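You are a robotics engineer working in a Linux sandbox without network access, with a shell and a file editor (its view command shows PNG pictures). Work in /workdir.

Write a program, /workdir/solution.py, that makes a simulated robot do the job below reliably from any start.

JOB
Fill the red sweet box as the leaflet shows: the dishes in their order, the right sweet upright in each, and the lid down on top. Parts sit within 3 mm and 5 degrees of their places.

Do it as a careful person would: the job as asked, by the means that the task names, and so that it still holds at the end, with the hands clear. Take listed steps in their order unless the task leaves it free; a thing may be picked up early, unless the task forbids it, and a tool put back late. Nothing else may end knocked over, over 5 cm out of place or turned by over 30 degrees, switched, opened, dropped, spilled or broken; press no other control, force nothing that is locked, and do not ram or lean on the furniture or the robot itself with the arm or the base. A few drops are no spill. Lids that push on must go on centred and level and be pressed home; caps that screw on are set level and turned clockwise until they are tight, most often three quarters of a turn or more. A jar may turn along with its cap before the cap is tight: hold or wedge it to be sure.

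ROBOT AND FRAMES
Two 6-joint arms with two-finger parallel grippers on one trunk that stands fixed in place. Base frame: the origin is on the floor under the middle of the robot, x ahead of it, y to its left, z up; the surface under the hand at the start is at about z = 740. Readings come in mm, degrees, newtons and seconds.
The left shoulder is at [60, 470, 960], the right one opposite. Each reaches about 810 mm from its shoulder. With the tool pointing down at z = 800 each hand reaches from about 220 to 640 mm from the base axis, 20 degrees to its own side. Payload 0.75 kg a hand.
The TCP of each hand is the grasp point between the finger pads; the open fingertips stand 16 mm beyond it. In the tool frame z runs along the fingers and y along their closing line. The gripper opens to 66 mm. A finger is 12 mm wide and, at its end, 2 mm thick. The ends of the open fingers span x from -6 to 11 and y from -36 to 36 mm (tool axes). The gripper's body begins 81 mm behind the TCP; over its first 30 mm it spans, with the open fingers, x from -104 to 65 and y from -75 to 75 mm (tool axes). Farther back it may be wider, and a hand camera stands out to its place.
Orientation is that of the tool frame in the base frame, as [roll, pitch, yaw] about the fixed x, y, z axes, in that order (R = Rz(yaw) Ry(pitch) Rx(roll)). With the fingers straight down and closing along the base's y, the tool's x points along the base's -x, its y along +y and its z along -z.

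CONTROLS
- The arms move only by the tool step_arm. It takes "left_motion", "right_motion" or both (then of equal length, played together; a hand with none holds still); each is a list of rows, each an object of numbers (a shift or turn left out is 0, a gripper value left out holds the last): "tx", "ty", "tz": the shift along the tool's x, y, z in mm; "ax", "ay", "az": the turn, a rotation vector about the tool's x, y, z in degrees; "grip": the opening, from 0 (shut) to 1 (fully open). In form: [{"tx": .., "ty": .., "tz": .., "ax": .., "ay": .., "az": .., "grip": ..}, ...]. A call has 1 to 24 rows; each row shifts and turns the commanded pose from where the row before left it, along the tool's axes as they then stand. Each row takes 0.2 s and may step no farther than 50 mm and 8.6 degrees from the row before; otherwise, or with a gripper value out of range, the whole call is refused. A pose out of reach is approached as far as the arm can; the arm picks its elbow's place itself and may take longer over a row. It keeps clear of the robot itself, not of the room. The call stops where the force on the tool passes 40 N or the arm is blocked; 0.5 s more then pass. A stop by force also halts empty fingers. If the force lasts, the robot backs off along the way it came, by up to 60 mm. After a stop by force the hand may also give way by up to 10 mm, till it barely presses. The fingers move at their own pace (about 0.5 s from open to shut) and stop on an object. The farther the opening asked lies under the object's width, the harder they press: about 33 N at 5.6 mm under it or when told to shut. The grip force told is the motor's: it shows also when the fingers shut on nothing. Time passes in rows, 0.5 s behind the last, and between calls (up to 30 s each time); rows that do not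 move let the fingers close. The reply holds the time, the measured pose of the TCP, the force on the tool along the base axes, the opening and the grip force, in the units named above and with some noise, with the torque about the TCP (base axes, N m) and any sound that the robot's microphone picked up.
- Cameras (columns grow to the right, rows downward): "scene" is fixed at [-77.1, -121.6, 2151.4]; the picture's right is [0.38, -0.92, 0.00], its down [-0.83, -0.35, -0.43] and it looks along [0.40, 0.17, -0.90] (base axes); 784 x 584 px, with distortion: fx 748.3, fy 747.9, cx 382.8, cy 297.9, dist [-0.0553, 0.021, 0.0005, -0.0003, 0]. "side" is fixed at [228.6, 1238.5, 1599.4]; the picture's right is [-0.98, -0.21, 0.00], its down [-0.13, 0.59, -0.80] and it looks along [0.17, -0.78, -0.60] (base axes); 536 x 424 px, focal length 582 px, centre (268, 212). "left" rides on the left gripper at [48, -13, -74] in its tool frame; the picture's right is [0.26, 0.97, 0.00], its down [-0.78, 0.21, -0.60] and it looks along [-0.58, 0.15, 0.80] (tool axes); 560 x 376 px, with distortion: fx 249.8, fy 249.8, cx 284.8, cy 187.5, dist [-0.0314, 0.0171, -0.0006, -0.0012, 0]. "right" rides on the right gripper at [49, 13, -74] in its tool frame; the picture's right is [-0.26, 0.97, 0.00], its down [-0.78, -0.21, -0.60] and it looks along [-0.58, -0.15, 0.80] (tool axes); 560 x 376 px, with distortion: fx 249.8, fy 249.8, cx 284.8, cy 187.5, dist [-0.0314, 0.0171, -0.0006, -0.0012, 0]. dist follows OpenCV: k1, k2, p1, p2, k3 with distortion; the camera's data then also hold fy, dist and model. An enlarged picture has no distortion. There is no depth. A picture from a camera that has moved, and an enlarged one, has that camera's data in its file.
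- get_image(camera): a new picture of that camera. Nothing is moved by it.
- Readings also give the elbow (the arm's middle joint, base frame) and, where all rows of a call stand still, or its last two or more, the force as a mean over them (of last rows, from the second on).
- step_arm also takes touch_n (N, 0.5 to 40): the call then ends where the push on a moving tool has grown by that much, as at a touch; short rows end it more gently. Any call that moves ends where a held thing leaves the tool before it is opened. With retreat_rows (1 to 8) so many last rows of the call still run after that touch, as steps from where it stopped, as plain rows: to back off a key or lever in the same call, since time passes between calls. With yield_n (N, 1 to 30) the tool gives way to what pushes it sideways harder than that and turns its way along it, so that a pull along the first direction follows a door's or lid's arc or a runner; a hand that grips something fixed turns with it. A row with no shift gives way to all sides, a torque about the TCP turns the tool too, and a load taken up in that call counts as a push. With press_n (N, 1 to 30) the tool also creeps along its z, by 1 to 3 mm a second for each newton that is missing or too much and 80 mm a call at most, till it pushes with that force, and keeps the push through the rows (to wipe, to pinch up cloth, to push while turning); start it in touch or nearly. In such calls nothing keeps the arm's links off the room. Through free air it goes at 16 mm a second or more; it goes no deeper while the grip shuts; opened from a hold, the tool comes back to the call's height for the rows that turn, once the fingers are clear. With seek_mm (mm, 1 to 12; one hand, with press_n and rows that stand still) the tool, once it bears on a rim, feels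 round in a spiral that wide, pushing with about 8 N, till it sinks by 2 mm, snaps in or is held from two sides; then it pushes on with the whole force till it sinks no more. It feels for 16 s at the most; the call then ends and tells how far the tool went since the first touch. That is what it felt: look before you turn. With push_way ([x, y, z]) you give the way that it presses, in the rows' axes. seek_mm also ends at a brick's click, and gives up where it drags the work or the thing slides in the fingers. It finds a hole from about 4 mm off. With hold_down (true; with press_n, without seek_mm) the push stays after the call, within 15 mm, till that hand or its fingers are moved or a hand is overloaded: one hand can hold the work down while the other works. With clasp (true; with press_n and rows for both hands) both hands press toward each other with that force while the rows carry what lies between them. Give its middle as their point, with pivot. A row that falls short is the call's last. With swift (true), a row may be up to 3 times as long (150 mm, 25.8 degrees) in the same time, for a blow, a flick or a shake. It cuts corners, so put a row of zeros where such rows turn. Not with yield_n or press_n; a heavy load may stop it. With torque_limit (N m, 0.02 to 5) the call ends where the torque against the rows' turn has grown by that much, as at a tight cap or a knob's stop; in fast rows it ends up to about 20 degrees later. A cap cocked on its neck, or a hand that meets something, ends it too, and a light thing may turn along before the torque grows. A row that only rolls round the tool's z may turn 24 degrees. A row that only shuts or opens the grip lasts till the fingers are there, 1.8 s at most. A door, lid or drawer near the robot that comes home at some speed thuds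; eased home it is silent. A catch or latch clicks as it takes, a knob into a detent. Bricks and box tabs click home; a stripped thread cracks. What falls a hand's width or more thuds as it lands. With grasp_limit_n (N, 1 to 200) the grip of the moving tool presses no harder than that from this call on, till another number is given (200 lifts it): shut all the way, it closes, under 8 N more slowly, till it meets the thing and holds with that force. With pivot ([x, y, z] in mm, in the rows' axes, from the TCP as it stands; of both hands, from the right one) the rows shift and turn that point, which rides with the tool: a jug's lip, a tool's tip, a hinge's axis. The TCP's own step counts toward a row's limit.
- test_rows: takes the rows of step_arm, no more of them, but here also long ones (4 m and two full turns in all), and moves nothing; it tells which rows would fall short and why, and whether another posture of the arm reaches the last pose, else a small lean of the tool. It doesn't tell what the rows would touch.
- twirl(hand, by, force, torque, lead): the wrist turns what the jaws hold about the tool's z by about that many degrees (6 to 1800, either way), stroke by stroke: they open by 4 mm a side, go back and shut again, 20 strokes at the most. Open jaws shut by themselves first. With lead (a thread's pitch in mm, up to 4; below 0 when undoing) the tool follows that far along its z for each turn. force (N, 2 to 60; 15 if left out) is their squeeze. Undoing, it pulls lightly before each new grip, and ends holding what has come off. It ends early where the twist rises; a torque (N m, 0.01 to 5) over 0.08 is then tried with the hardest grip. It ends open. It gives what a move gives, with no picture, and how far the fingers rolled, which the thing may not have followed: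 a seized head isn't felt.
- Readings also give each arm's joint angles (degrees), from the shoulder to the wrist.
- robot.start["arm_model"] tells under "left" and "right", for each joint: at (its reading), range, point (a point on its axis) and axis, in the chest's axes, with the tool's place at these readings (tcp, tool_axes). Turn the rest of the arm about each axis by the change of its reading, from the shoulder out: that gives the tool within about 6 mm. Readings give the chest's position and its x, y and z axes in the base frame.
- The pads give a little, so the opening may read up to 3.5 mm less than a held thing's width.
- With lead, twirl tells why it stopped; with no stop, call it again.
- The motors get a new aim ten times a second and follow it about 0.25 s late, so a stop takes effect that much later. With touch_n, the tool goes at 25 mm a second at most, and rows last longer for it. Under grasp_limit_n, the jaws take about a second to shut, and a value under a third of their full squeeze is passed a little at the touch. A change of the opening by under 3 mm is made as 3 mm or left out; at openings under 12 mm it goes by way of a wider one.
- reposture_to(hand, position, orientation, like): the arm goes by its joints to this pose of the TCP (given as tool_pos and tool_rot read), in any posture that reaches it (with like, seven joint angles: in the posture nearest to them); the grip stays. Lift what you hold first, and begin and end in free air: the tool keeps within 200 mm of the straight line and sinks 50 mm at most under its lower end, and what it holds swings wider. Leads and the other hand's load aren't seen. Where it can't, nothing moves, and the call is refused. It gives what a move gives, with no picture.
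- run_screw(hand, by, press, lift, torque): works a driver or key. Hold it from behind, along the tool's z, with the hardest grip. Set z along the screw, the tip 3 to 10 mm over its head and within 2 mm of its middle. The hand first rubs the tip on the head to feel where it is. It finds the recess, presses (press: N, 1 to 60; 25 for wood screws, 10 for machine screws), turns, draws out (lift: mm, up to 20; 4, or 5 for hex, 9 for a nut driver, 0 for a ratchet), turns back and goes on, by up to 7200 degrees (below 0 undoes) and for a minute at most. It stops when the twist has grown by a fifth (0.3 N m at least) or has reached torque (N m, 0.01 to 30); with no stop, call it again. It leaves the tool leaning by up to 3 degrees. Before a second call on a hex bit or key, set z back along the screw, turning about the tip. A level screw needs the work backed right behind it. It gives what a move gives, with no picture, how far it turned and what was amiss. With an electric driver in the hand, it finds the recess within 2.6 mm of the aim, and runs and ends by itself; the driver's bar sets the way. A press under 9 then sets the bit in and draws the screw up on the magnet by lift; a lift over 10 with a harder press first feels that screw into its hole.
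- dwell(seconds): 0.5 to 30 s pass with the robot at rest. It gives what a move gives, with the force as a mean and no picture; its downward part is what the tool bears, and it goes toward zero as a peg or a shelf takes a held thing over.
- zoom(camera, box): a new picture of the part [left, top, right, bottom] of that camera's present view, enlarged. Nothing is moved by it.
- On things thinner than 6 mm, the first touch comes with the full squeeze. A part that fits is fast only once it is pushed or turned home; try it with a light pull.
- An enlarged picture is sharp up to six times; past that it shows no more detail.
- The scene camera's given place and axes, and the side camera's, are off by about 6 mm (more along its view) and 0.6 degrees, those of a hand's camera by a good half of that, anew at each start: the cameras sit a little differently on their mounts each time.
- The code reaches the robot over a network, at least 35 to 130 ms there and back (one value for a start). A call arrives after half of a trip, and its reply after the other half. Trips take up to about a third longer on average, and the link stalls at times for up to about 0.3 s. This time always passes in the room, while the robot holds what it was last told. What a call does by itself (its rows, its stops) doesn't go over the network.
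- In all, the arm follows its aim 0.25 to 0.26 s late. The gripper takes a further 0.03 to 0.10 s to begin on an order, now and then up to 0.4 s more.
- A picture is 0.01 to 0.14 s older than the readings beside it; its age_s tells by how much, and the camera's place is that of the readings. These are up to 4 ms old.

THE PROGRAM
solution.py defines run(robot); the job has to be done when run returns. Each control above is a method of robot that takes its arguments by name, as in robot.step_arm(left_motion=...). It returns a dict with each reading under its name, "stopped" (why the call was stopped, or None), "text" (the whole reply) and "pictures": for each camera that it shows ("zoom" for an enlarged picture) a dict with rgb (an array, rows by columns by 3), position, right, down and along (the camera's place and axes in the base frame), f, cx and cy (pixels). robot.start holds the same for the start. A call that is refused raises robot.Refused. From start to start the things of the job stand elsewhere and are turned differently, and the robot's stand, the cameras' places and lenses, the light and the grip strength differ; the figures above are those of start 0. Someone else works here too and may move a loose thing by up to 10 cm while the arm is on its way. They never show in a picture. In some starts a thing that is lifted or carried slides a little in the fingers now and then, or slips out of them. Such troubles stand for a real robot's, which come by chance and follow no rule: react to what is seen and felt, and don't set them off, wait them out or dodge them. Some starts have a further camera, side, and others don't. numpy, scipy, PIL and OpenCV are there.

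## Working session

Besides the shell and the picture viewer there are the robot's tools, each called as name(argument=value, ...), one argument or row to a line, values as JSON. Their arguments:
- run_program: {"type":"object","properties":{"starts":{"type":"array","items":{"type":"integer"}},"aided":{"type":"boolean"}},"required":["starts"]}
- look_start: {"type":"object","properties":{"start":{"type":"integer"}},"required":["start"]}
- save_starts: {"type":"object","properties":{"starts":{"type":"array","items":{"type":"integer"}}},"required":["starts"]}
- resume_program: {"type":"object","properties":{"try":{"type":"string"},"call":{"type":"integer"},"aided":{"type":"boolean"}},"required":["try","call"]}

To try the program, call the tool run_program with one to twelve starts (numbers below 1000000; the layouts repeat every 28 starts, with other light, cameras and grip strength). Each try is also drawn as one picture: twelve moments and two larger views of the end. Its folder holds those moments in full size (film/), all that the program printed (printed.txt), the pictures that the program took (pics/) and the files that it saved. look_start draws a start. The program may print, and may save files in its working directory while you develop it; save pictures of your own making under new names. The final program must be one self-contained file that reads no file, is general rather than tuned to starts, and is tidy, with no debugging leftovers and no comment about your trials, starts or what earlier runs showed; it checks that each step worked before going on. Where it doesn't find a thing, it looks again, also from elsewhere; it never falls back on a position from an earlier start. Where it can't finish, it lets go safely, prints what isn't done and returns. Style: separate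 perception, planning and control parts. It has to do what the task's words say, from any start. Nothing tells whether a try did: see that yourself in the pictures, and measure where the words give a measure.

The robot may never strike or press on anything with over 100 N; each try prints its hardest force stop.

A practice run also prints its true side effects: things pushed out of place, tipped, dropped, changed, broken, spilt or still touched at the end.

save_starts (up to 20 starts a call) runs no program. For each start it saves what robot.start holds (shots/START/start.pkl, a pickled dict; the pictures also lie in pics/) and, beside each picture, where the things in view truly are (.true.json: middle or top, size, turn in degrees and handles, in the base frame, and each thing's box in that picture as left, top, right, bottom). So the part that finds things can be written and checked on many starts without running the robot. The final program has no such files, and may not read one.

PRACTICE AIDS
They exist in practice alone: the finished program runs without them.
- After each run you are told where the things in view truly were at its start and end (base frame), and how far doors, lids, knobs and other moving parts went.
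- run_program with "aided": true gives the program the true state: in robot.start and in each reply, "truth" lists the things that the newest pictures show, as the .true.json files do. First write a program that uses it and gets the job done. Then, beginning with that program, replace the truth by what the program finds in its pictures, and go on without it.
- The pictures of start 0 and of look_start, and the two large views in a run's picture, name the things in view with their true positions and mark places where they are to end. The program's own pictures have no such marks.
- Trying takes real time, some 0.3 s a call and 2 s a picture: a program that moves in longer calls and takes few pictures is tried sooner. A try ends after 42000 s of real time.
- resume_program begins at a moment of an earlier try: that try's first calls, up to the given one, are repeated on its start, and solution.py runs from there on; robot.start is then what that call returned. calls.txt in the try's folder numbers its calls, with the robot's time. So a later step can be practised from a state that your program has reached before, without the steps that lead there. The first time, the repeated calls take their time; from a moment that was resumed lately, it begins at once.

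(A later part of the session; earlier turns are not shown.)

```bash
cd /workdir && cat src/j_job.py src/i_skills.py
```

```text
# ======================================================================================
# The job
# ======================================================================================

MOST_TRIES = 14


class Job(Skills):
    def __init__(self, robot):
        super().__init__(robot)
        self.tries, self.placings = collections.Counter(), collections.Counter()
        self.accepted = set()
        self.audited, self.setbacks = False, 0

    def first_slot(self):
        """The green dish's slot: where it sits, or else that on the near left."""
        for slot in range(6) if "green" in self.world.children("box") else ():
            if norm(twist_between(slot_pose(slot), self.world.place("green", "box"))) < 10:
                return slot
        return round((yaw_of(self.world.place("box")) - 30) / 60)

    def goal(self, name):
        if name in SWEETS:
            dish = DISH_OF[name]
            spot = self.goal(dish).local[:3, 3]
            if dish in self.world.things:
                spot[:2] += np.clip(self.world.place(dish, "box")[:2, 3] - spot[:2], -1, 1) / 2
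            return Goal("box", pose(spot + UP * (DISH_FLOOR + SHAPES[name].waist)))
        if name in FANS:
            return Goal("box", slot_pose(self.first_slot() + FANS.index(name)))
        return Goal("box", pose(UP * (BOX_FLANGE if name == "lid" else BOX_FLOOR)))

    def offset(self, name):
        place = inverse(self.goal(name).local) @ self.world.place(name, "box")
        return np.r_[place[:3, 3], tilt_of(place), wrap(yaw_of(place), SHAPES[name].symmetry or 1e-6)]

    def is_done(self, name):
        if name not in self.world.children("box") or name in self.world.doubted:
            return False
        x, y, z, tilt, yaw = self.offset(name)
        if name in SWEETS:
            slack = min(1.7 + 0.2 * self.placings[name] + 0.4 * (name in self.accepted), 2.6)
            return np.hypot(x, y) < slack and z < 4 and tilt < 15
        return np.hypot(x, y) < 2.4 and z < 1.8 and tilt < 3 and abs(yaw) < 4

    def accept(self, name):
        """Notes that a thing is in its place, where a dish can only sit flat between the ribs."""
        self.accepted.add(name)
        if name not in SWEETS:
            place = self.world.place(name, "box")
            seat = pose(self.goal(name).local[:3, 3], about(2, yaw_of(place) - self.offset(name)[4]))
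            self.world.pin(name, seat, (0.6, 0.6, 0.1, 0.1, 0.1, 0.8))

    def find(self, name):
        """Looks from above, then close to where the thing was last, then all over the table."""
        near = [functools.partial(self.examine, name)] * (name in self.world.last_seen and name in STEPS)
        for look in (self.survey, *near, self.survey, functools.partial(self.tour, name)):
            if name not in self.world.things:
                self.attempt(look)
        if name not in self.world.things:
            self.world.elusive.add(name)
            raise Setback(f"{name} is nowhere to be seen")

    def look_round(self):
        """Makes sure of where all things are."""
        self.park()
        if not self.eyes.all_in_place():
            self.survey()
        for name in ("box",) + STEPS[::-1]:
            if name not in self.world.elusive:
                self.find(name)

    def audit(self):
        """Looks the filled box over, and drops from mind whatever does not show in its place."""
        unseen = set(DISHES + SWEETS)
        for roll in (0, -100, 100):
            if unseen:
                shot = self.view(self.planner.nearer_hand("box"), "box", roll, 170)
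                unseen = {name for name in unseen if not shot.proves(name)}
        for name in sorted(unseen):
            self.examine(name)
        self.audited = self.undone() == ["lid"]

    def unload(self, hand, name, wanted):
        """Sets down what the hand still holds: in its place if that is wanted and within reach."""
        goals = itertools.chain([self.goal(name)] if wanted else [], self.planner.stopovers(name, [hand], 6))
        for goal in goals:
            if self.planner.landing(hand, name, goal):
                return self.place(hand, name, goal)
        raise Setback(f"there is no place for {name}")

    def draw_box(self):
        shift, gain = self.planner.box_shift()
        excess = self.planner.span("left", self.world.place("box")) - EASY_REACH
        if excess > 30 and gain > min(WORTHWHILE_SLIDE, excess - 20):
            move = self.planner.box_handle(shift)
            if move.name:
                self.slide_box(move, shift)

    def choose_move(self, name):
        if name in SWEETS and tilt_of(self.world.place(name)) > TOPPLED:
            return self.planner.righting_move(name)
        move = self.planner.next_move(name, self.goal(name))
        if move.cost > 9:
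            move = min(move, self.planner.unblocking_move(), key=lambda choice: choice.cost)
        if move.cost > 9:
            clearing = self.planner.clearing_move(name, self.goal(name), move.cost - 1)
            move = clearing if clearing.name else move
        return move

    def step(self, name):
        """Makes one move that brings this thing nearer to its place."""
        self.recover()
        self.find("box")
        for hand in HANDS:
            for held in self.world.children(hand):
                return self.unload(hand, held, held == name and self.setbacks < 3)
        if name not in self.world.children("box") or self.setbacks:
            self.look_round()
        self.find(name)
        if name == "lid" and not self.audited:
            self.audit()
        if name in self.world.doubted or self.setbacks > 1:
            self.examine(name)
        if self.undone()[:1] != [name]:
            return
        if name in DISHES and tilt_of(self.world.place(name)) > ON_EDGE:
            return self.tip_over(name)
        if name != "lid":
            self.draw_box()
        move = self.choose_move(name)
        if move.name is None:
            raise Setback(f"there is no way to move {name}")
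        self.pick(move)
        self.placings[name] += bool(move.goal.parent)
        self.place(move.hand, move.name, move.goal)

    def attempt(self, action):
        """Whether an action went through. Poses low down at which it failed are avoided after."""
        try:
            action()
            return True
        except Setback as setback:
            print(setback)
            self.planner.mishaps += [arm.tool for arm in self.arms.values() if arm.tool[2, 3] < TABLE_Z + 70]
            return False

    def recover(self):
        """Finds out whether the hands still hold what they held, and lifts them clear."""
        for hand, arm in self.arms.items():
            rise = TABLE_Z + 85 - arm.tool[2, 3]
            for name in self.world.children(hand):
                arm.grip(0, grasp_limit_n=handling(name).force)
                if not self.is_gripped(hand, name):
                    self.world.forget(name)
                    rise = max(rise, 0) + 40
            if rise > 15 and arm.opening > 10 and not self.world.children(hand):
                arm.grip(arm.opening - 3.5, grasp_limit_n=SOFT_GRIP)
                self.withdraw(hand)
            elif rise > 15:
                arm.line(shifted(arm.tool, UP * rise))

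    def undone(self):
        steps = ("lid",) if self.audited else STEPS
        done = [name for name in steps if self.is_done(name)]
        self.accepted &= set(done)
        for name in done:
            if name not in self.accepted:
                self.accept(name)
        return [name for name in steps if name not in done]

    def prepare(self):
        self.find("box")
        for hand in HANDS[::-1]:
            self.calibrate(hand)

    def finish(self):
        """Sets down what is still held, and takes the hands clear."""
        self.recover()
        for hand in HANDS:
            for held in self.world.children(hand):
                self.unload(hand, held, False)
        self.park()

    def insist(self, action):
        return any(self.attempt(action) for _ in range(3))

    def do(self):
        ready = self.insist(self.prepare)
        while ready and self.undone() and self.tries[self.undone()[0]] < MOST_TRIES:
            name = self.undone()[0]
            self.tries[name] += 1
            self.setbacks = 0 if self.attempt(functools.partial(self.step, name)) else self.setbacks + 1
        self.insist(self.finish)
        print("Not in place: " + ", ".join(self.undone()) if self.undone() else "The box is filled and shut.")


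def run(robot):
    Job(robot).do()


# ======================================================================================
# Control: picking, placing and sliding, each checked by the hand's camera
# ======================================================================================

PARKED = {hand: backward(pose(heading(angle) * 280 + UP * 40, about(2, angle) @ DOWNWARD))
          for hand, angle in zip(HANDS, (-82, 82))}
ASIDE = {"left": 5.0, "right": 12.0}
LOOKING_HEIGHT = 52.0


def backed_off(tool, distance):
    return tool @ pose((0, 0, -distance))


class Skills:
    def __init__(self, robot):
        self.world = World()
        self.world.read(robot.start)
        self.eyes = Eyes(robot, self.world)
        self.planner = Planner(self.world)
        self.arms = {hand: Arm(robot, self.world, hand) for hand in HANDS}

    def park(self, hands=HANDS[::-1]):
        for hand in hands:
            if np.abs(self.world.joints(hand) - PARKED[hand]).max() > 6:
                self.arms[hand].follow(self.planner.path(hand, PARKED[hand]), 40)

    def travel(self, hand, tool, opening=None):
        self.park([other for other in HANDS if other != hand])
        joints = np.clip(self.world.joints_within_reach(hand, tool), *JOINT_STOPS)
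        pace = 28 if self.world.children(hand) else 40
        self.arms[hand].follow(self.planner.path(hand, joints), pace, opening)

    def survey(self):
        """Looks the table over from above. A hand that holds something stays over the table."""
        self.park([hand for hand in HANDS if not self.world.children(hand)])
        wanted = list(SHAPES)
        for hand in HANDS:
            if self.world.children(hand):
                self.arms[hand].follow(self.planner.path(hand, np.r_[ASIDE[hand], self.world.joints(hand)[1:]]), 28)
                wanted = ["box"]
        self.eyes.survey(wanted)

    def tour(self, name):
        """Looks for a thing with the hands' cameras, piece by piece of the table."""
        for area in patches(3, 6):
            spot = np.array([area[:2].mean(), area[2:].mean(), TABLE_Z])
            hand = HANDS[int(spot[1] < 0)]
            if name not in self.world.things and not self.world.children(hand):
                self.travel(hand, self.viewpoint(hand, spot, 0, 0, 190), FULL_OPENING)
                self.eyes.discover([name], [(self.eyes.look(hand), area)])

    def viewpoint(self, hand, spot, roll, tilt, distance):
        outward = (spot - SHOULDER[hand]) * (1, 1, 0)
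        angle = np.degrees(np.arctan2(outward[1], outward[0])) + roll
        return grip_at(spot, angle, tilt, 0) @ pose((0.25 * distance, 0, -distance))

    def calibrate(self, hand):
        """Learns the arm's errors from views of the known things in varied postures."""
        spots = sorted((self.world.place(name)[:3, 3] for name in self.world.children(None)
                        if name in ("box", "lid") + FANS),
                       key=lambda spot: abs(norm((spot - SHOULDER[hand])[:2]) - 520))
        spots = [spot for spot in spots[:3] if norm((spot - SHOULDER[hand])[:2]) < 700] or spots[:1]
        postures = ((0, 0), (-70, 0), (-130, 30), (70, 0), (130, 30))
        for (roll, tilt), spot in zip(postures, itertools.cycle(spots)):
            self.travel(hand, self.viewpoint(hand, spot, roll, tilt, 150), FULL_OPENING)
            if roll in (0, 70):
                self.eyes.look_at_fingers(hand)
            self.eyes.look(hand)

    def require(self, hand, name):
        if not self.eyes.look(hand, name).seen(name) and not self.eyes.look_closely(hand, name).seen(name):
            self.world.forget(name)
            raise Setback(f"{name} is not where it was")

    def view(self, hand, name, roll, distance):
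        """Holds the hand's camera over a thing and studies its picture."""
        spot = self.world.whereabouts(name)[:3, 3] + UP * SHAPES[name].top
        self.travel(hand, self.viewpoint(hand, spot, roll, abs(roll) / 8, distance), FULL_OPENING)
        return self.eyes.look(hand, name)

    def go_round(self, name):
        """Views a thing from several sides, till three views agree. Tells whether its edges were
        found, and gives the planes that graze its colour."""
        world, hand, guess = self.world, self.planner.nearer_hand(name), self.world.whereabouts(name)
        axes, merits, planes = np.vstack([guess[:3, 2], sphere_points(150)]), [], []
        if name in world.things:
            world.loosen(name, (1, 1, 6, 0, 0, 0))
        for roll in np.array((-100, 0, 100, 40, -40, -120)) * np.copysign(1, world.joints(hand)[5]):
            shot = self.view(hand, name, roll, 55 + 1.3 * SHAPES[name].radius + 30 * (name not in world.things))
            if name not in SWEETS:
                planes += shot.grazing_planes(name, guess)
            if shot.scores.get(name, 0) < 0.6 and shot.hunt(name, guess):
                merits = []
            if name in world.things:
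                shot = self.eyes.look_closely(hand, name)
                merits += [name in SWEETS and shot.axis_merits(name, axes)] if shot.proves(name) else []
            if len(merits) == 3:
                break
        if name in SWEETS and len(merits) > 1:
            world.note_axis(name, axes, sum(merits))
        return len(merits) > 1, np.array(planes)

    def examine(self, name):
        """Makes sure of how a thing lies: by its edges, or else by the outline of its colour."""
        world, spot = self.world, self.world.whereabouts(name)[:3, 3]
        for _ in range(2):
            found, planes = self.go_round(name)
            if not found:
                place, share = match_planes(SHAPES[name], planes) if len(planes) > 70 else (None, 0)
                if share < 0.6:
                    break
                world.perch(name, place, (2, 2, 3, 3, 3, 3))
                found = share > 0.82
            if found:
                return world.doubted.discard(name)
        world.forget(name)
        world.mirages.append((name, spot))
        raise Setback(f"{name} is not where it was")

    def reach_for(self, move):
        """Brings the open fingers round the thing."""
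        world, arm, name = self.world, self.arms[move.hand], move.name
        planned = world.place(name) @ move.grip
        top = apply(world.place(name), SHAPES[name].faces)[..., 2].max() + 1
        if world.parents[name] == "box":
            top = max(top, TABLE_Z + BOX_FLOOR + FAN_DISH.top)
        above = (top + 9 - apply(planned, (0, 0, 16))[2]) / -planned[2, 2]
        self.travel(move.hand, backed_off(planned, above + 45), FULL_OPENING)
        for distance, opening in ((above, self.planner.approach_opening(name)), (0, None)):
            self.require(move.hand, name)
            tool = world.place(name) @ move.grip
            if norm(twist_between(planned, tool)) > 14:
                raise Setback(f"{name} has moved")
            if not distance:
                arm.settle(backed_off(tool, above), 2.5)
            arm.settle(backed_off(tool, distance), 4.0 if distance else 1.2, opening)
        if arm.miss(tool) > 3 or arm.tool[2, 3] > tool[2, 3] + 3.5:
            world.nudge(name, 4)
            raise Setback(f"the fingers do not get round {name}")

    def pick(self, move):
        world, arm, name = self.world, self.arms[move.hand], move.name
        self.reach_for(move)
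        arm.grip(0, grasp_limit_n=handling(name).force)
        if not self.is_gripped(move.hand, name):
            opening = arm.opening
            arm.grip(self.planner.approach_opening(name), grasp_limit_n=FULL_GRIP)
            world.nudge(name, 4)
            raise Setback(f"the fingers shut to {opening} mm on {name}")
        stray = twist_between(pose(), world.place(name, move.hand) @ move.grip) * (1, 0, 1, 0, 1, 0)
        world.hold(name, move.hand, twisted(pose(), stray) @ inverse(skewed(move.grip, -move.skew)))

    def is_gripped(self, hand, name):
        width = handling(name).width
        return max(width - 8, 1.0) < self.arms[hand].opening < width + 3

    def check_hold(self, hand, name, *landmarks):
        """Sees how the thing sits in the fingers, and that the landmarks are in their places."""
        if not self.is_gripped(hand, name):
            raise Setback(f"{name} has slipped out of the fingers")
        self.world.nudge(name, 0.5)
        shot = self.eyes.look(hand, name, *landmarks)
        for landmark in landmarks:
            if landmark in shot.scores and not shot.seen(landmark):
                self.world.forget(landmark)
                raise Setback(f"{landmark} is not where it was")
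        if name not in SWEETS and not shot.seen(name):
            self.world.nudge(name, 6)
            shot.study(name, alone=True)

    def place(self, hand, name, goal):
        """Carries the held thing to the goal and sets it down there."""
        world, arm, how = self.world, self.arms[hand], handling(name)
        far = goal.parent is None or norm((self.planner.pose_of(goal) - world.place(name))[:3, 3]) > 8
        if far:
            foot = apply(world.place(name), SHAPES[name].surface)[:, 2].min() - TABLE_Z
            arm.line(shifted(arm.tool, UP * max(25, LOOKING_HEIGHT - foot)))
        self.check_hold(hand, name)
        landing = self.landing(hand, name, goal)

        def tool(height):
            return shifted(self.planner.pose_of(landing), UP * height) @ world.place(hand, name)

        if far:
            self.travel(hand, tool(LOOKING_HEIGHT))
            world.nudge("box", 0.5)
            self.check_hold(hand, name, *["box"] * bool(goal.parent))
            landing = self.landing(hand, name, goal, arm.tool)
            arm.settle(tool(LOOKING_HEIGHT - 15), 3.0)
        for _ in range(3):
            for _ in range(4 if goal.parent else 0):
                excess = arm.settle(tool(how.hover), how.tolerance)
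                if excess and name in SWEETS:
                    landing = landing._replace(local=shifted(landing.local, UP * (excess + 2)))
                self.check_hold(hand, name)
                if not excess and arm.miss(tool(how.hover)) < how.tolerance + 1:
                    break
            arm.settle(tool(how.hover), how.tolerance if goal.parent else 3.0)
            if not how.hover:
                break
            arm.line(tool(0), pace=5, learn=False)
            self.check_hold(hand, name)
            if goal.parent is None or arm.tool[2, 3] - tool(0)[2, 3] < 3:
                break
        may_tip = tilt_of(world.place(name)) > 20 or (goal.parent and name in SWEETS)
        self.let_go(hand, name)
        self.require(hand, name)
        if may_tip or not self.eyes.look_closely(hand, name).proves(name):
            self.examine(name)
        world.doubted.discard(name)

    def landing(self, hand, name, goal, near=None):
        landing = self.planner.landing(hand, name, goal, near)
        if landing is None:
            raise Setback(f"{name} cannot be set down as it is held")
        return landing

    def let_go(self, hand, name):
        world, arm = self.world, self.arms[hand]
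        world.settle(name, world.place(name), 2.0)
        opening = max(handling(name).release, arm.opening + 4)
        arm.grip(opening, grasp_limit_n=FULL_GRIP)
        if arm.opening < opening - 1:  # the fingers are jammed in a dish, and would lift it
            arm.grip(min(arm.opening - 1, opening - 3.1), grasp_limit_n=handling(name).force)
        for other in ("box", DISH_OF.get(name)):
            if world.parents[name] == "box" and other in world.things:
                world.loosen(other, (0.5, 0.5, 0, 0, 0, 0.4))
        self.withdraw(hand)

    def withdraw(self, hand):
        """Lifts the fingers out and opens them. A dish that hangs on them is put back."""
        arm = self.arms[hand]
        start = arm.tool
        for _ in range(3):
            arm.line(shifted(start, UP * 30))
            arm.grip(FULL_OPENING)
            if arm.opening > FULL_OPENING - 4:
                break
            arm.settle(shifted(start, UP * 3), 1.5)
            arm.grip(max(arm.opening - 5, 0), grasp_limit_n=SOFT_GRIP)
        arm.line(backed_off(arm.tool, 40))

    def tip_over(self, name):
        """Pushes a dish that stands on a wall over onto its bottom."""
        hand, place = self.planner.nearer_hand(name), self.world.place(name)
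        rim = apply(place, SHAPES[name].outline.corners(z=SHAPES[name].top))
        top = rim[rim[:, 2] > rim[:, 2].max() - 12].mean(0)
        tool = self.viewpoint(hand, top + unit(rim.mean(0) - top) * 12, 0, -10, 0)
        way = -unit(place[:3, 2] * (1, 1, 0))
        self.travel(hand, shifted(tool, UP * 45 - way * 25), 0)
        self.arms[hand].settle(shifted(tool, -way * 25), 2.0)
        self.world.forget(name)
        self.arms[hand].line(shifted(tool, way * 28), pace=6, learn=False)
        self.withdraw(hand)

    def slide_box(self, move, shift):
        world, arm = self.world, self.arms[move.hand]
        self.reach_for(move)
        arm.grip(0, grasp_limit_n=FULL_GRIP)
        start = arm.tool
        try:
            arm.line(shifted(start, shift + UP), pace=8, learn=False)
        finally:
            arm.grip(handling(move.name).release)
            slid = shifted(world.place("box"), (arm.tool[:3, 3] - start[:3, 3]) * (1, 1, 0))
            world.put("box", None, slid, (5, 5, 0.15, 0.1, 0.1, 3))
        self.withdraw(move.hand)
        self.require(move.hand, "box")
```

```bash
cd /workdir && cat src/g_planning.py src/h_control.py
```

```text
# ======================================================================================
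# Planning: grips, stances, stopovers and paths
# ======================================================================================

DOWNWARD = about(1, 180)
Handling = collections.namedtuple("Handling", "width approach release force drops hover tolerance")
Move = collections.namedtuple("Move", "cost name hand grip goal skew", defaults=[0.0])
Goal = collections.namedtuple("Goal", "parent local")  # a pose in the box's frame, or the base's
NO_MOVE = Move(np.inf, None, None, None, None)
DETOUR = 3.5        # the cost of handling a thing once more
EASY_REACH = 510.0  # the box's distance from a shoulder at which that arm reaches all its slots
WORTHWHILE_SLIDE = 60.0
SOFT_GRIP, FULL_GRIP = 3.0, 200.0


def handling(name):
    """The gripped width, the openings before and after, the squeeze, the heights from which
    the thing may be let go, and how high over that and how finely it is lined up."""
    if name in SWEETS:
        width = SHAPES[name].width
        return Handling(width, width + 14, width + 4, SOFT_GRIP, (2.0, 4.0, 6.0, 8.0, 10.0, 13.0), 0.0, 0.7)
    if name == "lid":
        return Handling(2 * KNOB_RADIUS, 44.0, 36.0, FULL_GRIP, (-1.5,), 12.5, 0.7)
    return Handling(4.2 if name == "box" else DISH_WALL, 20.0, 13.0, FULL_GRIP, (0.5,), 14.0, 1.2)


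def grip_at(point, angle, tilt, depth):
    """The tool pose that has this point between the pads, that far behind the fingertips.
    The tool leans in the plane of the given heading, with its camera on the upper side."""
    rotation = about(2, angle) @ DOWNWARD @ about(1, tilt)
    return pose(point - rotation @ (3.2, 0, 16 - depth), rotation)


def tilt_cost(tilt):
    return (tilt / (30 if tilt > 0 else 14)) ** 2


def tightness(room):
    return np.where(room > -1.5, 4 * np.exp(-room.clip(-1.5) / 1.3), np.inf)


def skewed(grip, angle):
    """A grip turned about the upright through its pinch. As the fingers shut, the thing turns along."""
    pinch = apply(grip, PINCH)
    return pose(pinch, about(2, angle)) @ pose(-pinch) @ grip


def wall_grips(outline, thickness, height, walls):
    """Pinches of these walls. The thing's weight twists it least where the wall is nearest to it."""
    corners = outline.corners(thickness / 2, height)
    sums = cv2.moments(corners[:, :2].astype(np.float32))
    weight = np.array([sums["m10"], sums["m01"], 0]) / sums["m00"]
    for wall in walls:
        a, b = corners[wall], corners[(wall + 1) % len(corners)]
        along = unit(b - a)
        angle = np.degrees(np.arctan2(along[1], along[0]))
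        for lever, flip, tilt in itertools.product((-32, -21, -10, -5, 0, 5, 10, 21, 32), (0, 180),
                                                   (-30, -22, -12, 0, 12, 21, 28, 34, 40, 45)):
            run = (weight - a) @ along + lever
            if 12 < run < norm(b - a) - 12:
                point = a + along * run + UP * 4 * abs(np.sin(np.radians(tilt)))
                yield grip_at(point, angle + flip, tilt, 0), tilt_cost(tilt) + (lever / 16) ** 2


@functools.cache
def grips(name):
    """Tool poses in the thing's frame, each with a cost; its symmetric copies are left out."""
    shape = SHAPES[name]
    if name in SWEETS:
        height, depth = (0.0, 5.0) if name in BALLS else (2.0, 1.5)
        rises = 0, 3, shape.shoulder - 2.3 - height + depth
        return [(grip_at(UP * (height + rise), 0, tilt, depth), tilt_cost(tilt) + 0.7 * rise)
                for tilt in (-10, 0, 10, 20, 28, 35, 41, 46) for rise in rises]
    if name == "lid":
        return [(grip_at(UP * KNOB_MIDDLE, angle, tilt, 7.5), tilt_cost(tilt))
                for angle in range(0, 60, 10) for tilt in (0, 15, 28, 38, 46, 52)]
    if name == "box":
        return list(wall_grips(shape.outline, 4.2, 10.5, (0,)))
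    return list(wall_grips(shape.outline, DISH_WALL, 14.0, (0, 1, 3) if name in FANS else (0,)))


@functools.cache
def copies(name):
    """The turns about its own axis that leave a thing the same."""
    angles = np.arange(0, 360, SHAPES[name].symmetry or 7.5)
    return np.array([pose(rotation=about(2, angle)) for angle in angles])


@functools.cache
def gripper_points(opening):
    """Points on the gripper in the tool frame, and the room that each needs."""
    sections = np.array(Fingers.HULL)
    fingers = []
    for z in (16, 13, 10, 7, 4, 1, -2, -6, -10, -16, -24, -34, -50):
        x0, x1, y0, y1 = (np.interp(z, sections[:, 4], column) for column in sections.T[:4])
        fingers += [(x, side * (opening / 2 + y), z) for side in (-1, 1)
                    for x in (x0, (x0 + x1) / 2, x1) for y in (y0, y1)]
    body = [*itertools.product((-104, -80, -55), (-25, 0, 25), [-92]),
            *itertools.product((-30, 0, 30), (-75, -50, -25, 25, 50, 75), [-76]),
            *itertools.product((45, 65), (-25, 0, 25), [-67])]
    return np.array(fingers + body, float), np.repeat((0.0, 6.0), (len(fingers), len(body)))


def room_within(dish, tools, opening):
    """How far within a dish's rim the fingers pass, at these tool poses in its frame."""
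    roots, tips = (apply(tools, [(x, side * (opening / 2 + y), z) for x in (x0, x1) for side in (-1, 1)])
                   for x0, x1, _, y, z in Fingers.HULL)
    at_rim = tips + (roots - tips) * (dish.top - tips[..., 2:]) / (roots - tips)[..., 2:].clip(1)
    return -dish.outline.distance(at_rim).max(1) - DISH_WALL


class Planner:
    def __init__(self, world):
        self.world = world
        self.ignored = ()  # things to plan as if they were out of the way
        self.mishaps = []  # tool poses at which something went wrong

    def posture_costs(self, hand, tools):
        joints = self.world.joints_for(hand, tools)
        spare = np.minimum(joints - JOINT_LOW, JOINT_HIGH - joints)
        costs = 1.5 * np.exp(-np.maximum(spare, 0) / 8).sum(1)
        for tool in self.mishaps:
            costs += 1.5 * np.exp(-np.square((tools - tool) / (0.6, 0.6, 0.6, 30)).sum((1, 2)))
        return np.where(spare.min(1) < 0, np.inf, costs), joints

    def room(self, name, place, tools, opening):
        """The room left round the gripper at each tool pose, with the thing at this place."""
        points, needed = gripper_points(round(opening))
        points = apply(tools, points)
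        obstacles = self.world.obstacles(name, *self.ignored)
        free = (self.world.clearance(points, obstacles) - needed).min(1)
        if name not in SWEETS:
            return np.minimum(free, (SHAPES[name].distance(apply(inverse(place), points)) - needed).min(1))
        for dish in set(obstacles) & set(DISHES):
            if self.world.beyond_outline(dish, place[:3, 3]) < -10:
                free = np.minimum(free, room_within(SHAPES[dish], inverse(self.world.place(dish)) @ tools, opening))
        return free

    def stance_costs(self, hand, name, place, held, opening, drops=(0.0,)):
        """For each symmetric copy of a grip on the thing at this place: the cost, the joints,
        and the height above the place that the gripper has to keep."""
        tools = place @ copies(name) @ held
        costs, joints = self.posture_costs(hand, tools)
        tight = np.full((len(drops), len(tools)), np.inf)
        usable = np.flatnonzero(np.isfinite(costs))
        for row, drop in zip(tight, drops if len(usable) else ()):
            room = self.room(name, shifted(place, UP * drop), shifted(tools[usable], UP * drop), opening)
            row[usable] = tightness(room) + (drop / 6) ** 2
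        return costs + tight.min(0), joints, np.array(drops)[tight.argmin(0)]

    def approach_opening(self, name):
        tight = self.world.parents[name] == "box"
        return handling(name).release + 1 if tight else handling(name).approach

    def pick_costs(self, hand, name, place, grip):
        return self.stance_costs(hand, name, place, grip, self.approach_opening(name))[:2]

    def place_costs(self, hand, name, goal, grip):
        how = handling(name)
        return self.stance_costs(hand, name, self.pose_of(goal), grip, how.release, how.drops)

    def pose_of(self, goal):
        return self.world.place(goal.parent) @ goal.local

    @staticmethod
    def swing_cost(name, one, other):
        """Loosely held things swing in the fingers when the wrist rolls far."""
        return ((one[..., 5] - other[..., 5]) / (250 if name in DISHES else 110)) ** 2

    def direct_move(self, name, place, goal):
        """The best way for one hand to bring the thing from this place to the goal."""
        best = NO_MOVE
        for hand, (grip, cost) in itertools.product(HANDS, sorted(grips(name), key=lambda g: g[1])):
            if cost >= best.cost or max(self.span(hand, place), self.span(hand, self.pose_of(goal))) > 800:
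                continue
            placing, there, _ = self.place_costs(hand, name, goal, grip)
            if cost + placing.min() >= best.cost:
                continue
            far_dish = name in DISHES and self.span(hand, place) > 640 and self.world.parents[name] is None
            for skew in (0, -10, 10, -20, 20) if far_dish else (0,):
                picking, here = self.pick_costs(hand, name, place, skewed(grip, skew))
                total = cost + picking + (placing + self.swing_cost(name, here[:, None], there)).min(1)
                total += np.abs(here[:, 5] - self.world.joints(hand)[5]) / 1500 + abs(skew) / 10
                if total.min() < best.cost:
                    best = Move(total.min(), name, hand, copies(name)[total.argmin()] @ skewed(grip, skew), goal, skew)
        return best

    @staticmethod
    def span(hand, place):
        return norm((place[:3, 3] - SHOULDER[hand])[:2])

    def free_spots(self, name, hands, shunned=()):
        """Level spots for setting the thing down, away from the shunned ones; first those that
        suit these hands."""
        world, radius = self.world, SHAPES[name].radius
        spots = table_spots(6).reshape(-1, 3)
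        free = np.min([world.beyond_outline(other, spots) for other in world.obstacles(name, "board")]
                      + [norm(spots - spot, axis=1) - 110 for spot in shunned] + [beyond_robot(spots)], axis=0)
        past_board = world.beyond_outline("board", spots)
        level = (past_board > radius + 6) | ((past_board < -18) & (name in SWEETS)) | (name == "lid")
        gap = 12 if name == "lid" else 30
        spots = spots[level & (free > radius + gap) & (world.beyond_table(spots) < -45)]
        spans = np.array([norm((spots - SHOULDER[hand])[:, :2], axis=1) for hand in hands])
        spots = spots[np.argsort(np.abs(spans - 480).max(0))]
        while len(spots):
            yield spots[0]
            spots = spots[norm(spots - spots[0], axis=1) > 50]

    def stopovers(self, name, hands, count, shunned=()):
        spots = itertools.islice(self.free_spots(name, hands, shunned), count)
        for spot, yaw in itertools.product(spots, range(0, 360, 45) if name in FANS else (0,)):
            yield Goal(*self.world.resting(name, SHAPES[name].standing(*spot[:2], yaw)))

    def nearer_hand(self, name):
        return HANDS[int(self.world.whereabouts(name)[1, 3] < 0)]

    def next_move(self, name, goal):
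        """The first move of the best route to the goal, which may lead over a stopover on the
        table. The cost is that of the whole route."""
        place = self.world.place(name)
        best = self.direct_move(name, place, goal)
        least = DETOUR + self.direct_move(name, place, Goal(None, place)).cost / 2
        for stopover in itertools.chain(self.stopovers(name, HANDS, 4),
                                        self.stopovers(name, [self.nearer_hand(name)], 1)):
            if least >= best.cost:
                break
            second = self.direct_move(name, stopover.local, goal)
            if second.cost + least < best.cost:
                first = self.direct_move(name, place, stopover)
                if first.cost + second.cost + DETOUR < best.cost:
                    best = first._replace(cost=first.cost + second.cost + DETOUR)
        return best

    def clearing_move(self, name, goal, cost):
        """A move that takes a neighbour out of the way, if that makes the route cheaper."""
        world, best = self.world, NO_MOVE._replace(cost=cost)
        for other in world.children(None):
            if other in STEPS and other != name and world.beyond_outline(other, world.place(name)[:3, 3]) < 130:
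                self.ignored = (other,)
                after = self.next_move(name, goal).cost + DETOUR
                self.ignored = ()
                if after < best.cost:
                    move = self.move_away(other, [world.place(name)[:3, 3]])
                    best = min(best, move._replace(cost=move.cost + after), key=lambda m: m.cost)
        return best

    def unblocking_move(self):
        """A move that clears the way for drawing the box nearer."""
        world, best = self.world, NO_MOVE
        for other in world.children(None):
            shift, gain = self.box_shift(other) if other in STEPS else (None, 0)
            if gain > WORTHWHILE_SLIDE:
                move = self.move_away(other, world.place("box")[:3, 3] + np.outer((0.5, 1), shift))
                best = min(best, move._replace(cost=move.cost + 2 * DETOUR - gain / 100), key=lambda m: m.cost)
        return best

    def move_away(self, name, shunned):
        goals = self.stopovers(name, [self.nearer_hand(name)], 2, shunned)
        return min((self.direct_move(name, self.world.place(name), goal) for goal in goals),
                   key=lambda move: move.cost, default=NO_MOVE)

    def righting_move(self, name):
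        """A move that turns a toppled sweet toward upright: the tool leans one way as it picks
        the sweet up, and the other way as it sets it down."""
        place, shape, best = self.world.place(name), SHAPES[name], NO_MOVE
        lean = np.degrees(np.arctan2(place[1, 2], place[0, 2]))
        for hand in HANDS:
            picks, picking = self.leaning_tools(hand, name, place, (lean, lean + 180))
            for spot in itertools.islice(self.free_spots(name, [hand]), 8):
                places, placing = self.leaning_tools(hand, name, shape.standing(*spot[:2]), range(0, 360, 15))
                goals = places[None] @ (np.linalg.inv(picks) @ place)[:, None]
                total = picking[:, None] + placing + np.degrees(np.arccos(goals[..., 2, 2].clip(-1, 1))) / 5
                total += max(self.world.beyond_table(spot) + 130, 0) / 25
                i, j = np.unravel_index(total.argmin(), total.shape)
                if total[i, j] < best.cost and self.world.beyond_outline("board", spot) > 35:
                    goal = Goal(None, shape.lying(spot, goals[i, j, :3, :3]))
                    best = Move(total[i, j], name, hand, inverse(place) @ picks[i], goal)
        return best

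    def leaning_tools(self, hand, name, place, angles):
        stances = list(itertools.product(angles, range(-40, 46, 5)))
        tools = np.array([grip_at(place[:3, 3], angle, tilt, 4.0) for angle, tilt in stances])
        room = self.room(name, place, tools, self.approach_opening(name))
        costs = self.posture_costs(hand, tools)[0] + [(tilt / 30) ** 2 for _, tilt in stances]
        return tools, costs + tightness(room)

    def box_shift(self, ignored=None):
        """The clear slide that best brings the box within the left hand's easy reach, and by
        how much it comes nearer."""
        world, box = self.world, self.world.place("box")
        lengths = np.arange(0, 200, 5.0)
        shifts = np.array([np.outer(lengths, heading(angle)) for angle in range(0, 360, 5)])
        rims = apply(box, SHAPES["box"].rim) + shifts[:, :, None]
        free = np.min([world.beyond_outline(name, rims).min(-1) for name in world.children(None)
                       if name not in ("box", ignored)] + [-world.beyond_table(rims).max(-1)], axis=0)
        clear = np.logical_and.accumulate(free > np.minimum(9, free[:, :1] - 0.5), axis=1)
        excess = np.maximum(norm((box[:3, 3] + shifts - SHOULDER["left"])[..., :2], axis=-1) - EASY_REACH, 0)
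        best = np.unravel_index(np.where(clear, excess + 0.2 * lengths, np.inf).argmin(), clear.shape)
        return shifts[best], excess[0, 0] - excess[best]

    def box_handle(self, shift):
        """The wall by which to slide the box: its own, or that of a dish that sits in it."""
        world, best = self.world, NO_MOVE
        handles = ["box"] + [name for name in world.children("box") if name in FANS]
        for name, hand in itertools.product(handles, HANDS):
            for grip, cost in grips(name):
                tools = world.place(name) @ copies(name) @ grip
                lever = (tools[:, :3, 3] - world.place("box")[:3, 3])[:, :2]
                total = cost + (name != "box") + 6 * (1 - unit(lever) @ unit(shift[:2]))
                total += self.posture_costs(hand, shifted(tools, shift))[0]
                if total.min() < best.cost:
                    total += self.pick_costs(hand, name, world.place(name), grip)[0]
                if total.min() < best.cost:
                    best = Move(total.min(), name, hand, copies(name)[total.argmin()] @ grip, None)
        return best

    def landing(self, hand, name, goal, near=None):
        """The goal, turned and raised to suit the way in which the thing is held. A thing that
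        has swung in the fingers may come down aslant, if the hand cannot make up for it."""
        held = self.world.place(name, hand)
        most = 90 if goal.parent is None else 20 if name in SWEETS else 6
        for slant in sorted(range(-most, most + 1, 2), key=abs):
            grip = inverse(pose(PINCH, about(1, slant)) @ pose(-PINCH) @ held)
            costs, joints, drops = self.place_costs(hand, name, goal, grip)
            costs = costs + self.swing_cost(name, joints, self.world.joints(hand))
            if near is not None:
                costs += 20 * np.square(self.pose_of(goal) @ copies(name) @ grip - near)[:, :3, :3].sum((1, 2))
            best = costs.argmin()
            if costs[best] < 25:
                return goal._replace(local=shifted(goal.local @ copies(name)[best] @ grip @ held, UP * drops[best]))
        return None

    def swept_points(self, hand):
        points = [gripper_points(round(self.world.openings[hand]))[0]]
        points += [apply(self.world.place(name, hand), SHAPES[name].rim)
                   for name in self.world.children(hand)]
        return np.vstack(points)

    def path(self, hand, end, margin=22.0):
        """Joints from here to the end, raised and drawn in where things are in the way."""
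        world, start = self.world, self.world.joints(hand)
        shares = np.linspace(0, 1, 2 + int(np.max(np.abs(end - start) / (3, 4, 6, 8, 8, 10))))
        tools = [world.tool_at(hand, start + (end - start) * share) for share in shares]
        heights = np.interp(shares, (0, 1), (tools[0][2, 3], tools[-1][2, 3]))
        bumps = np.minimum(1, 5 * np.minimum(shares, 1 - shares))[:, None]
        sags = np.outer(np.maximum(heights - [tool[2, 3] for tool in tools], 0), UP)
        inward = unit([(SHOULDER[hand] - tool[:3, 3]) * (1, 1, 0) for tool in tools])
        points = np.array([apply(tool, self.swept_points(hand)) for tool in tools])
        best = np.inf, sags
        for lift, pull in itertools.product((0, 25, 55, 90), (0, 50, 110, 180)):
            shifts = sags + bumps * (UP * lift + inward * pull)
            free = world.clearance(points + shifts[:, None], world.obstacles()).min(1)
            cost = lift + pull + 3 * np.square(np.maximum(margin - free, 0)).sum()
            best = min(best, (cost, shifts), key=lambda choice: choice[0])
        path = np.array([world.joints_within_reach(hand, shifted(*pair)) for pair in zip(tools, best[1])])
        straight = start + np.outer(shares, end - start)
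        path = straight + wrap(path - straight)
        return np.vstack([path[1:-1], end])


# ======================================================================================
# Control: moving the soft arms to where the fingers truly have to be
# ======================================================================================

FULL_OPENING = 66.0
ROW_KEYS = ("tx", "ty", "tz", "ax", "ay", "az")


class JointLag:
    """How far each joint stays behind its command: a sag, and friction against its motion."""

    FRICTION = np.array([0.35, 0.7, 0.4, 0.1, 0.1, 0.1])
    SCATTER = np.array([0.6, 0.6, 0.6, 0.13, 0.13, 0.13])  # of the tool, from move to move

    def __init__(self):
        self.values = np.r_[0, -0.6, 0.25, 0, 0, 0, self.FRICTION]
        self.cov = np.diag(np.r_[[0.4] * 6, 0.25 * self.FRICTION]) ** 2

    def scatter(self, joints):
        root = np.linalg.solve(joint_slopes(*forward(joints)), np.diag(self.SCATTER))
        return root @ root.T + np.eye(6) * 0.05 ** 2

    def lead(self, ways):
        return self.values[:6] + ways * self.values[6:]

    def learn(self, lag, ways, moved, scatter):
        """Takes in the lag at the end of a move, of joints that ran or should have run."""
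        self.cov += np.diag(np.r_[[1.0] * 6, self.FRICTION ** 2 / 3]) * 0.0003 * (1 + norm(moved))
        ran = moved * np.sign(ways) > 0.06
        telling = ran | ((np.abs(ways) == 1) & ((lag - self.lead(ways)) * ways > 0))
        rows = np.c_[np.eye(6), np.diag(np.sign(ways))][telling]
        gain = np.linalg.solve(rows @ self.cov @ rows.T + scatter[telling][:, telling], rows @ self.cov).T
        self.values += gain @ np.clip(lag[telling] - rows @ self.values, -1.5, 1.5)
        self.cov -= gain @ rows @ self.cov
        self.values[6:] = np.clip(self.values[6:], 0.4 * self.FRICTION, 2 * self.FRICTION)


class Arm:
    def __init__(self, robot, world, hand):
        self.robot, self.world, self.hand = robot, world, hand
        self.aim = world.joints(hand)
        self.lag = JointLag()
        self.readings = robot.start

    @property
    def tool(self):
        return self.world.place(self.hand)

    @property
    def opening(self):
        return self.world.openings[self.hand]

    def rows_to(self, aim):
        step = inverse(forward(self.aim)[0]) @ forward(aim)[0]
        shift, rotation = step[:3, 3], turn_vector(step[:3, :3])
        if norm(shift) > 49 or norm(rotation) > 8.5:
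            return self.rows_to((self.aim + aim) / 2) + self.rows_to(aim)
        self.aim = aim
        return [dict(zip(ROW_KEYS, np.r_[shift, rotation].tolist()))]

    def play(self, rows, **options):
        """Runs the rows. If they end early, the arm goes on from where the tool has got to."""
        for first in range(0, len(rows), 24):
            try:
                self.read(self.robot.step_arm(**{self.hand + "_motion": rows[first:first + 24]}, **options))
                stop = self.readings["stopped"]
                trouble = stop or ("out of reach" in self.readings["text"] and "fell short")
            except self.robot.Refused as refusal:
                stop, trouble = None, f"was refused: {refusal}"
            if trouble:
                self.aim, self.lag = self.world.joints(self.hand), JointLag()
                if not stop:
                    self.aim_at_tool()
                raise Setback(f"the {self.hand} arm {trouble}")

    def read(self, readings):
        self.readings = readings
        self.world.read(readings)

    def aim_at_tool(self):
        """Makes the measured pose the commanded one, as a stop does by itself."""
        position, orientation, joints = (self.readings[f"{self.hand}_{reading}"]
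                                         for reading in ("tool_pos", "tool_rot", "joint angles"))
        with contextlib.suppress(self.robot.Refused):
            self.read(self.robot.reposture_to(hand=self.hand, position=position, orientation=orientation, like=joints))

    def grip(self, opening, **options):
        self.play([{"grip": opening / FULL_OPENING}], **options)

    def follow(self, path, pace, opening=None, learn=True):
        """Runs along joint readings at this many mm a row, easing in and out."""
        path = np.vstack([self.world.joints(self.hand), np.clip(path, *JOINT_STOPS)])
        tools = [forward(joints)[0] for joints in path]
        twists = np.array([twist_between(a, b) for a, b in itertools.pairwise(tools)])
        effort = np.maximum(norm(twists[:, :3], axis=1), 5 * norm(twists[:, 3:], axis=1)) / pace
        effort = np.r_[0, np.cumsum(effort)]
        count = np.arange(int(effort[-1] + 1.3 + min(effort[-1], 1.7)))
        speeds = np.minimum(1, np.minimum(0.4 + 0.4 * count, 0.12 * 2.5 ** count[::-1].clip(0, 3)))
        marks = np.r_[0, np.cumsum(speeds)] / speeds.sum() * effort[-1]
        wanted = np.array([np.interp(marks, effort, joint) for joint in path.T]).T
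        scatter = self.lag.scatter(path[-1])
        firmness = np.minimum(1, np.ptp(path, axis=0) / np.sqrt(0.4 * np.diag(scatter)))
        ways = np.sign(np.diff(wanted, axis=0)) * firmness
        aims = np.clip(wanted[1:] + self.lag.lead(ways), *JOINT_STOPS)
        rows = [row for aim in aims for row in self.rows_to(aim)]
        if opening is not None and abs(opening - self.opening) > 1.5:
            rows[0]["grip"] = opening / FULL_OPENING
        self.play(rows)
        if learn and not self.is_held_up(self.world.tool_at(self.hand, path[-1])):
            joints = self.world.joints(self.hand)
            self.lag.learn(self.aim - joints, ways[-1], joints - path[0], scatter)

    def line(self, tool, pace=12.0, opening=None, learn=True):
        """Goes straight to a pose of the tool."""
        start, twist = self.tool, twist_between(self.tool, tool)
        shares = np.linspace(0, 1, 2 + int(norm(twist[:3]) / 25))[1:]
        path = [self.world.joints_within_reach(self.hand, twisted(start, twist * share))
                for share in shares]
        if np.abs(path[-1] - self.world.joints(self.hand)).max() > 90:
            raise Setback(f"the {self.hand} wrist is at the end of its range")
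        self.follow(path, pace, opening, learn)

    def miss(self, tool):
        twist = twist_between(self.tool, tool)
        return max(norm(twist[:3] * (1, 1, 0.5)), norm(twist[3:]))

    def is_held_up(self, tool):
        """Whether the hand has come to bear on something above this pose."""
        return self.tool[2, 3] > tool[2, 3] + 1.8 and self.readings[self.hand + "_ft_force"][2] > 3.5

    def settle(self, tool, tolerance, opening=None):
        """Goes to a pose, and again till the readings agree. Gives the height by which the hand
        is held up, if it gets no farther on a second descent."""
        bumped = False
        for _ in range(5):
            if self.miss(tool) < tolerance and opening is None:
                break
            self.line(tool, opening=opening)
            opening, excess = None, self.tool[2, 3] - tool[2, 3]
            if self.is_held_up(tool):
                if bumped:
                    return excess
                bumped = True
                self.line(shifted(tool, UP * (excess + 3)))
        return 0.0
```

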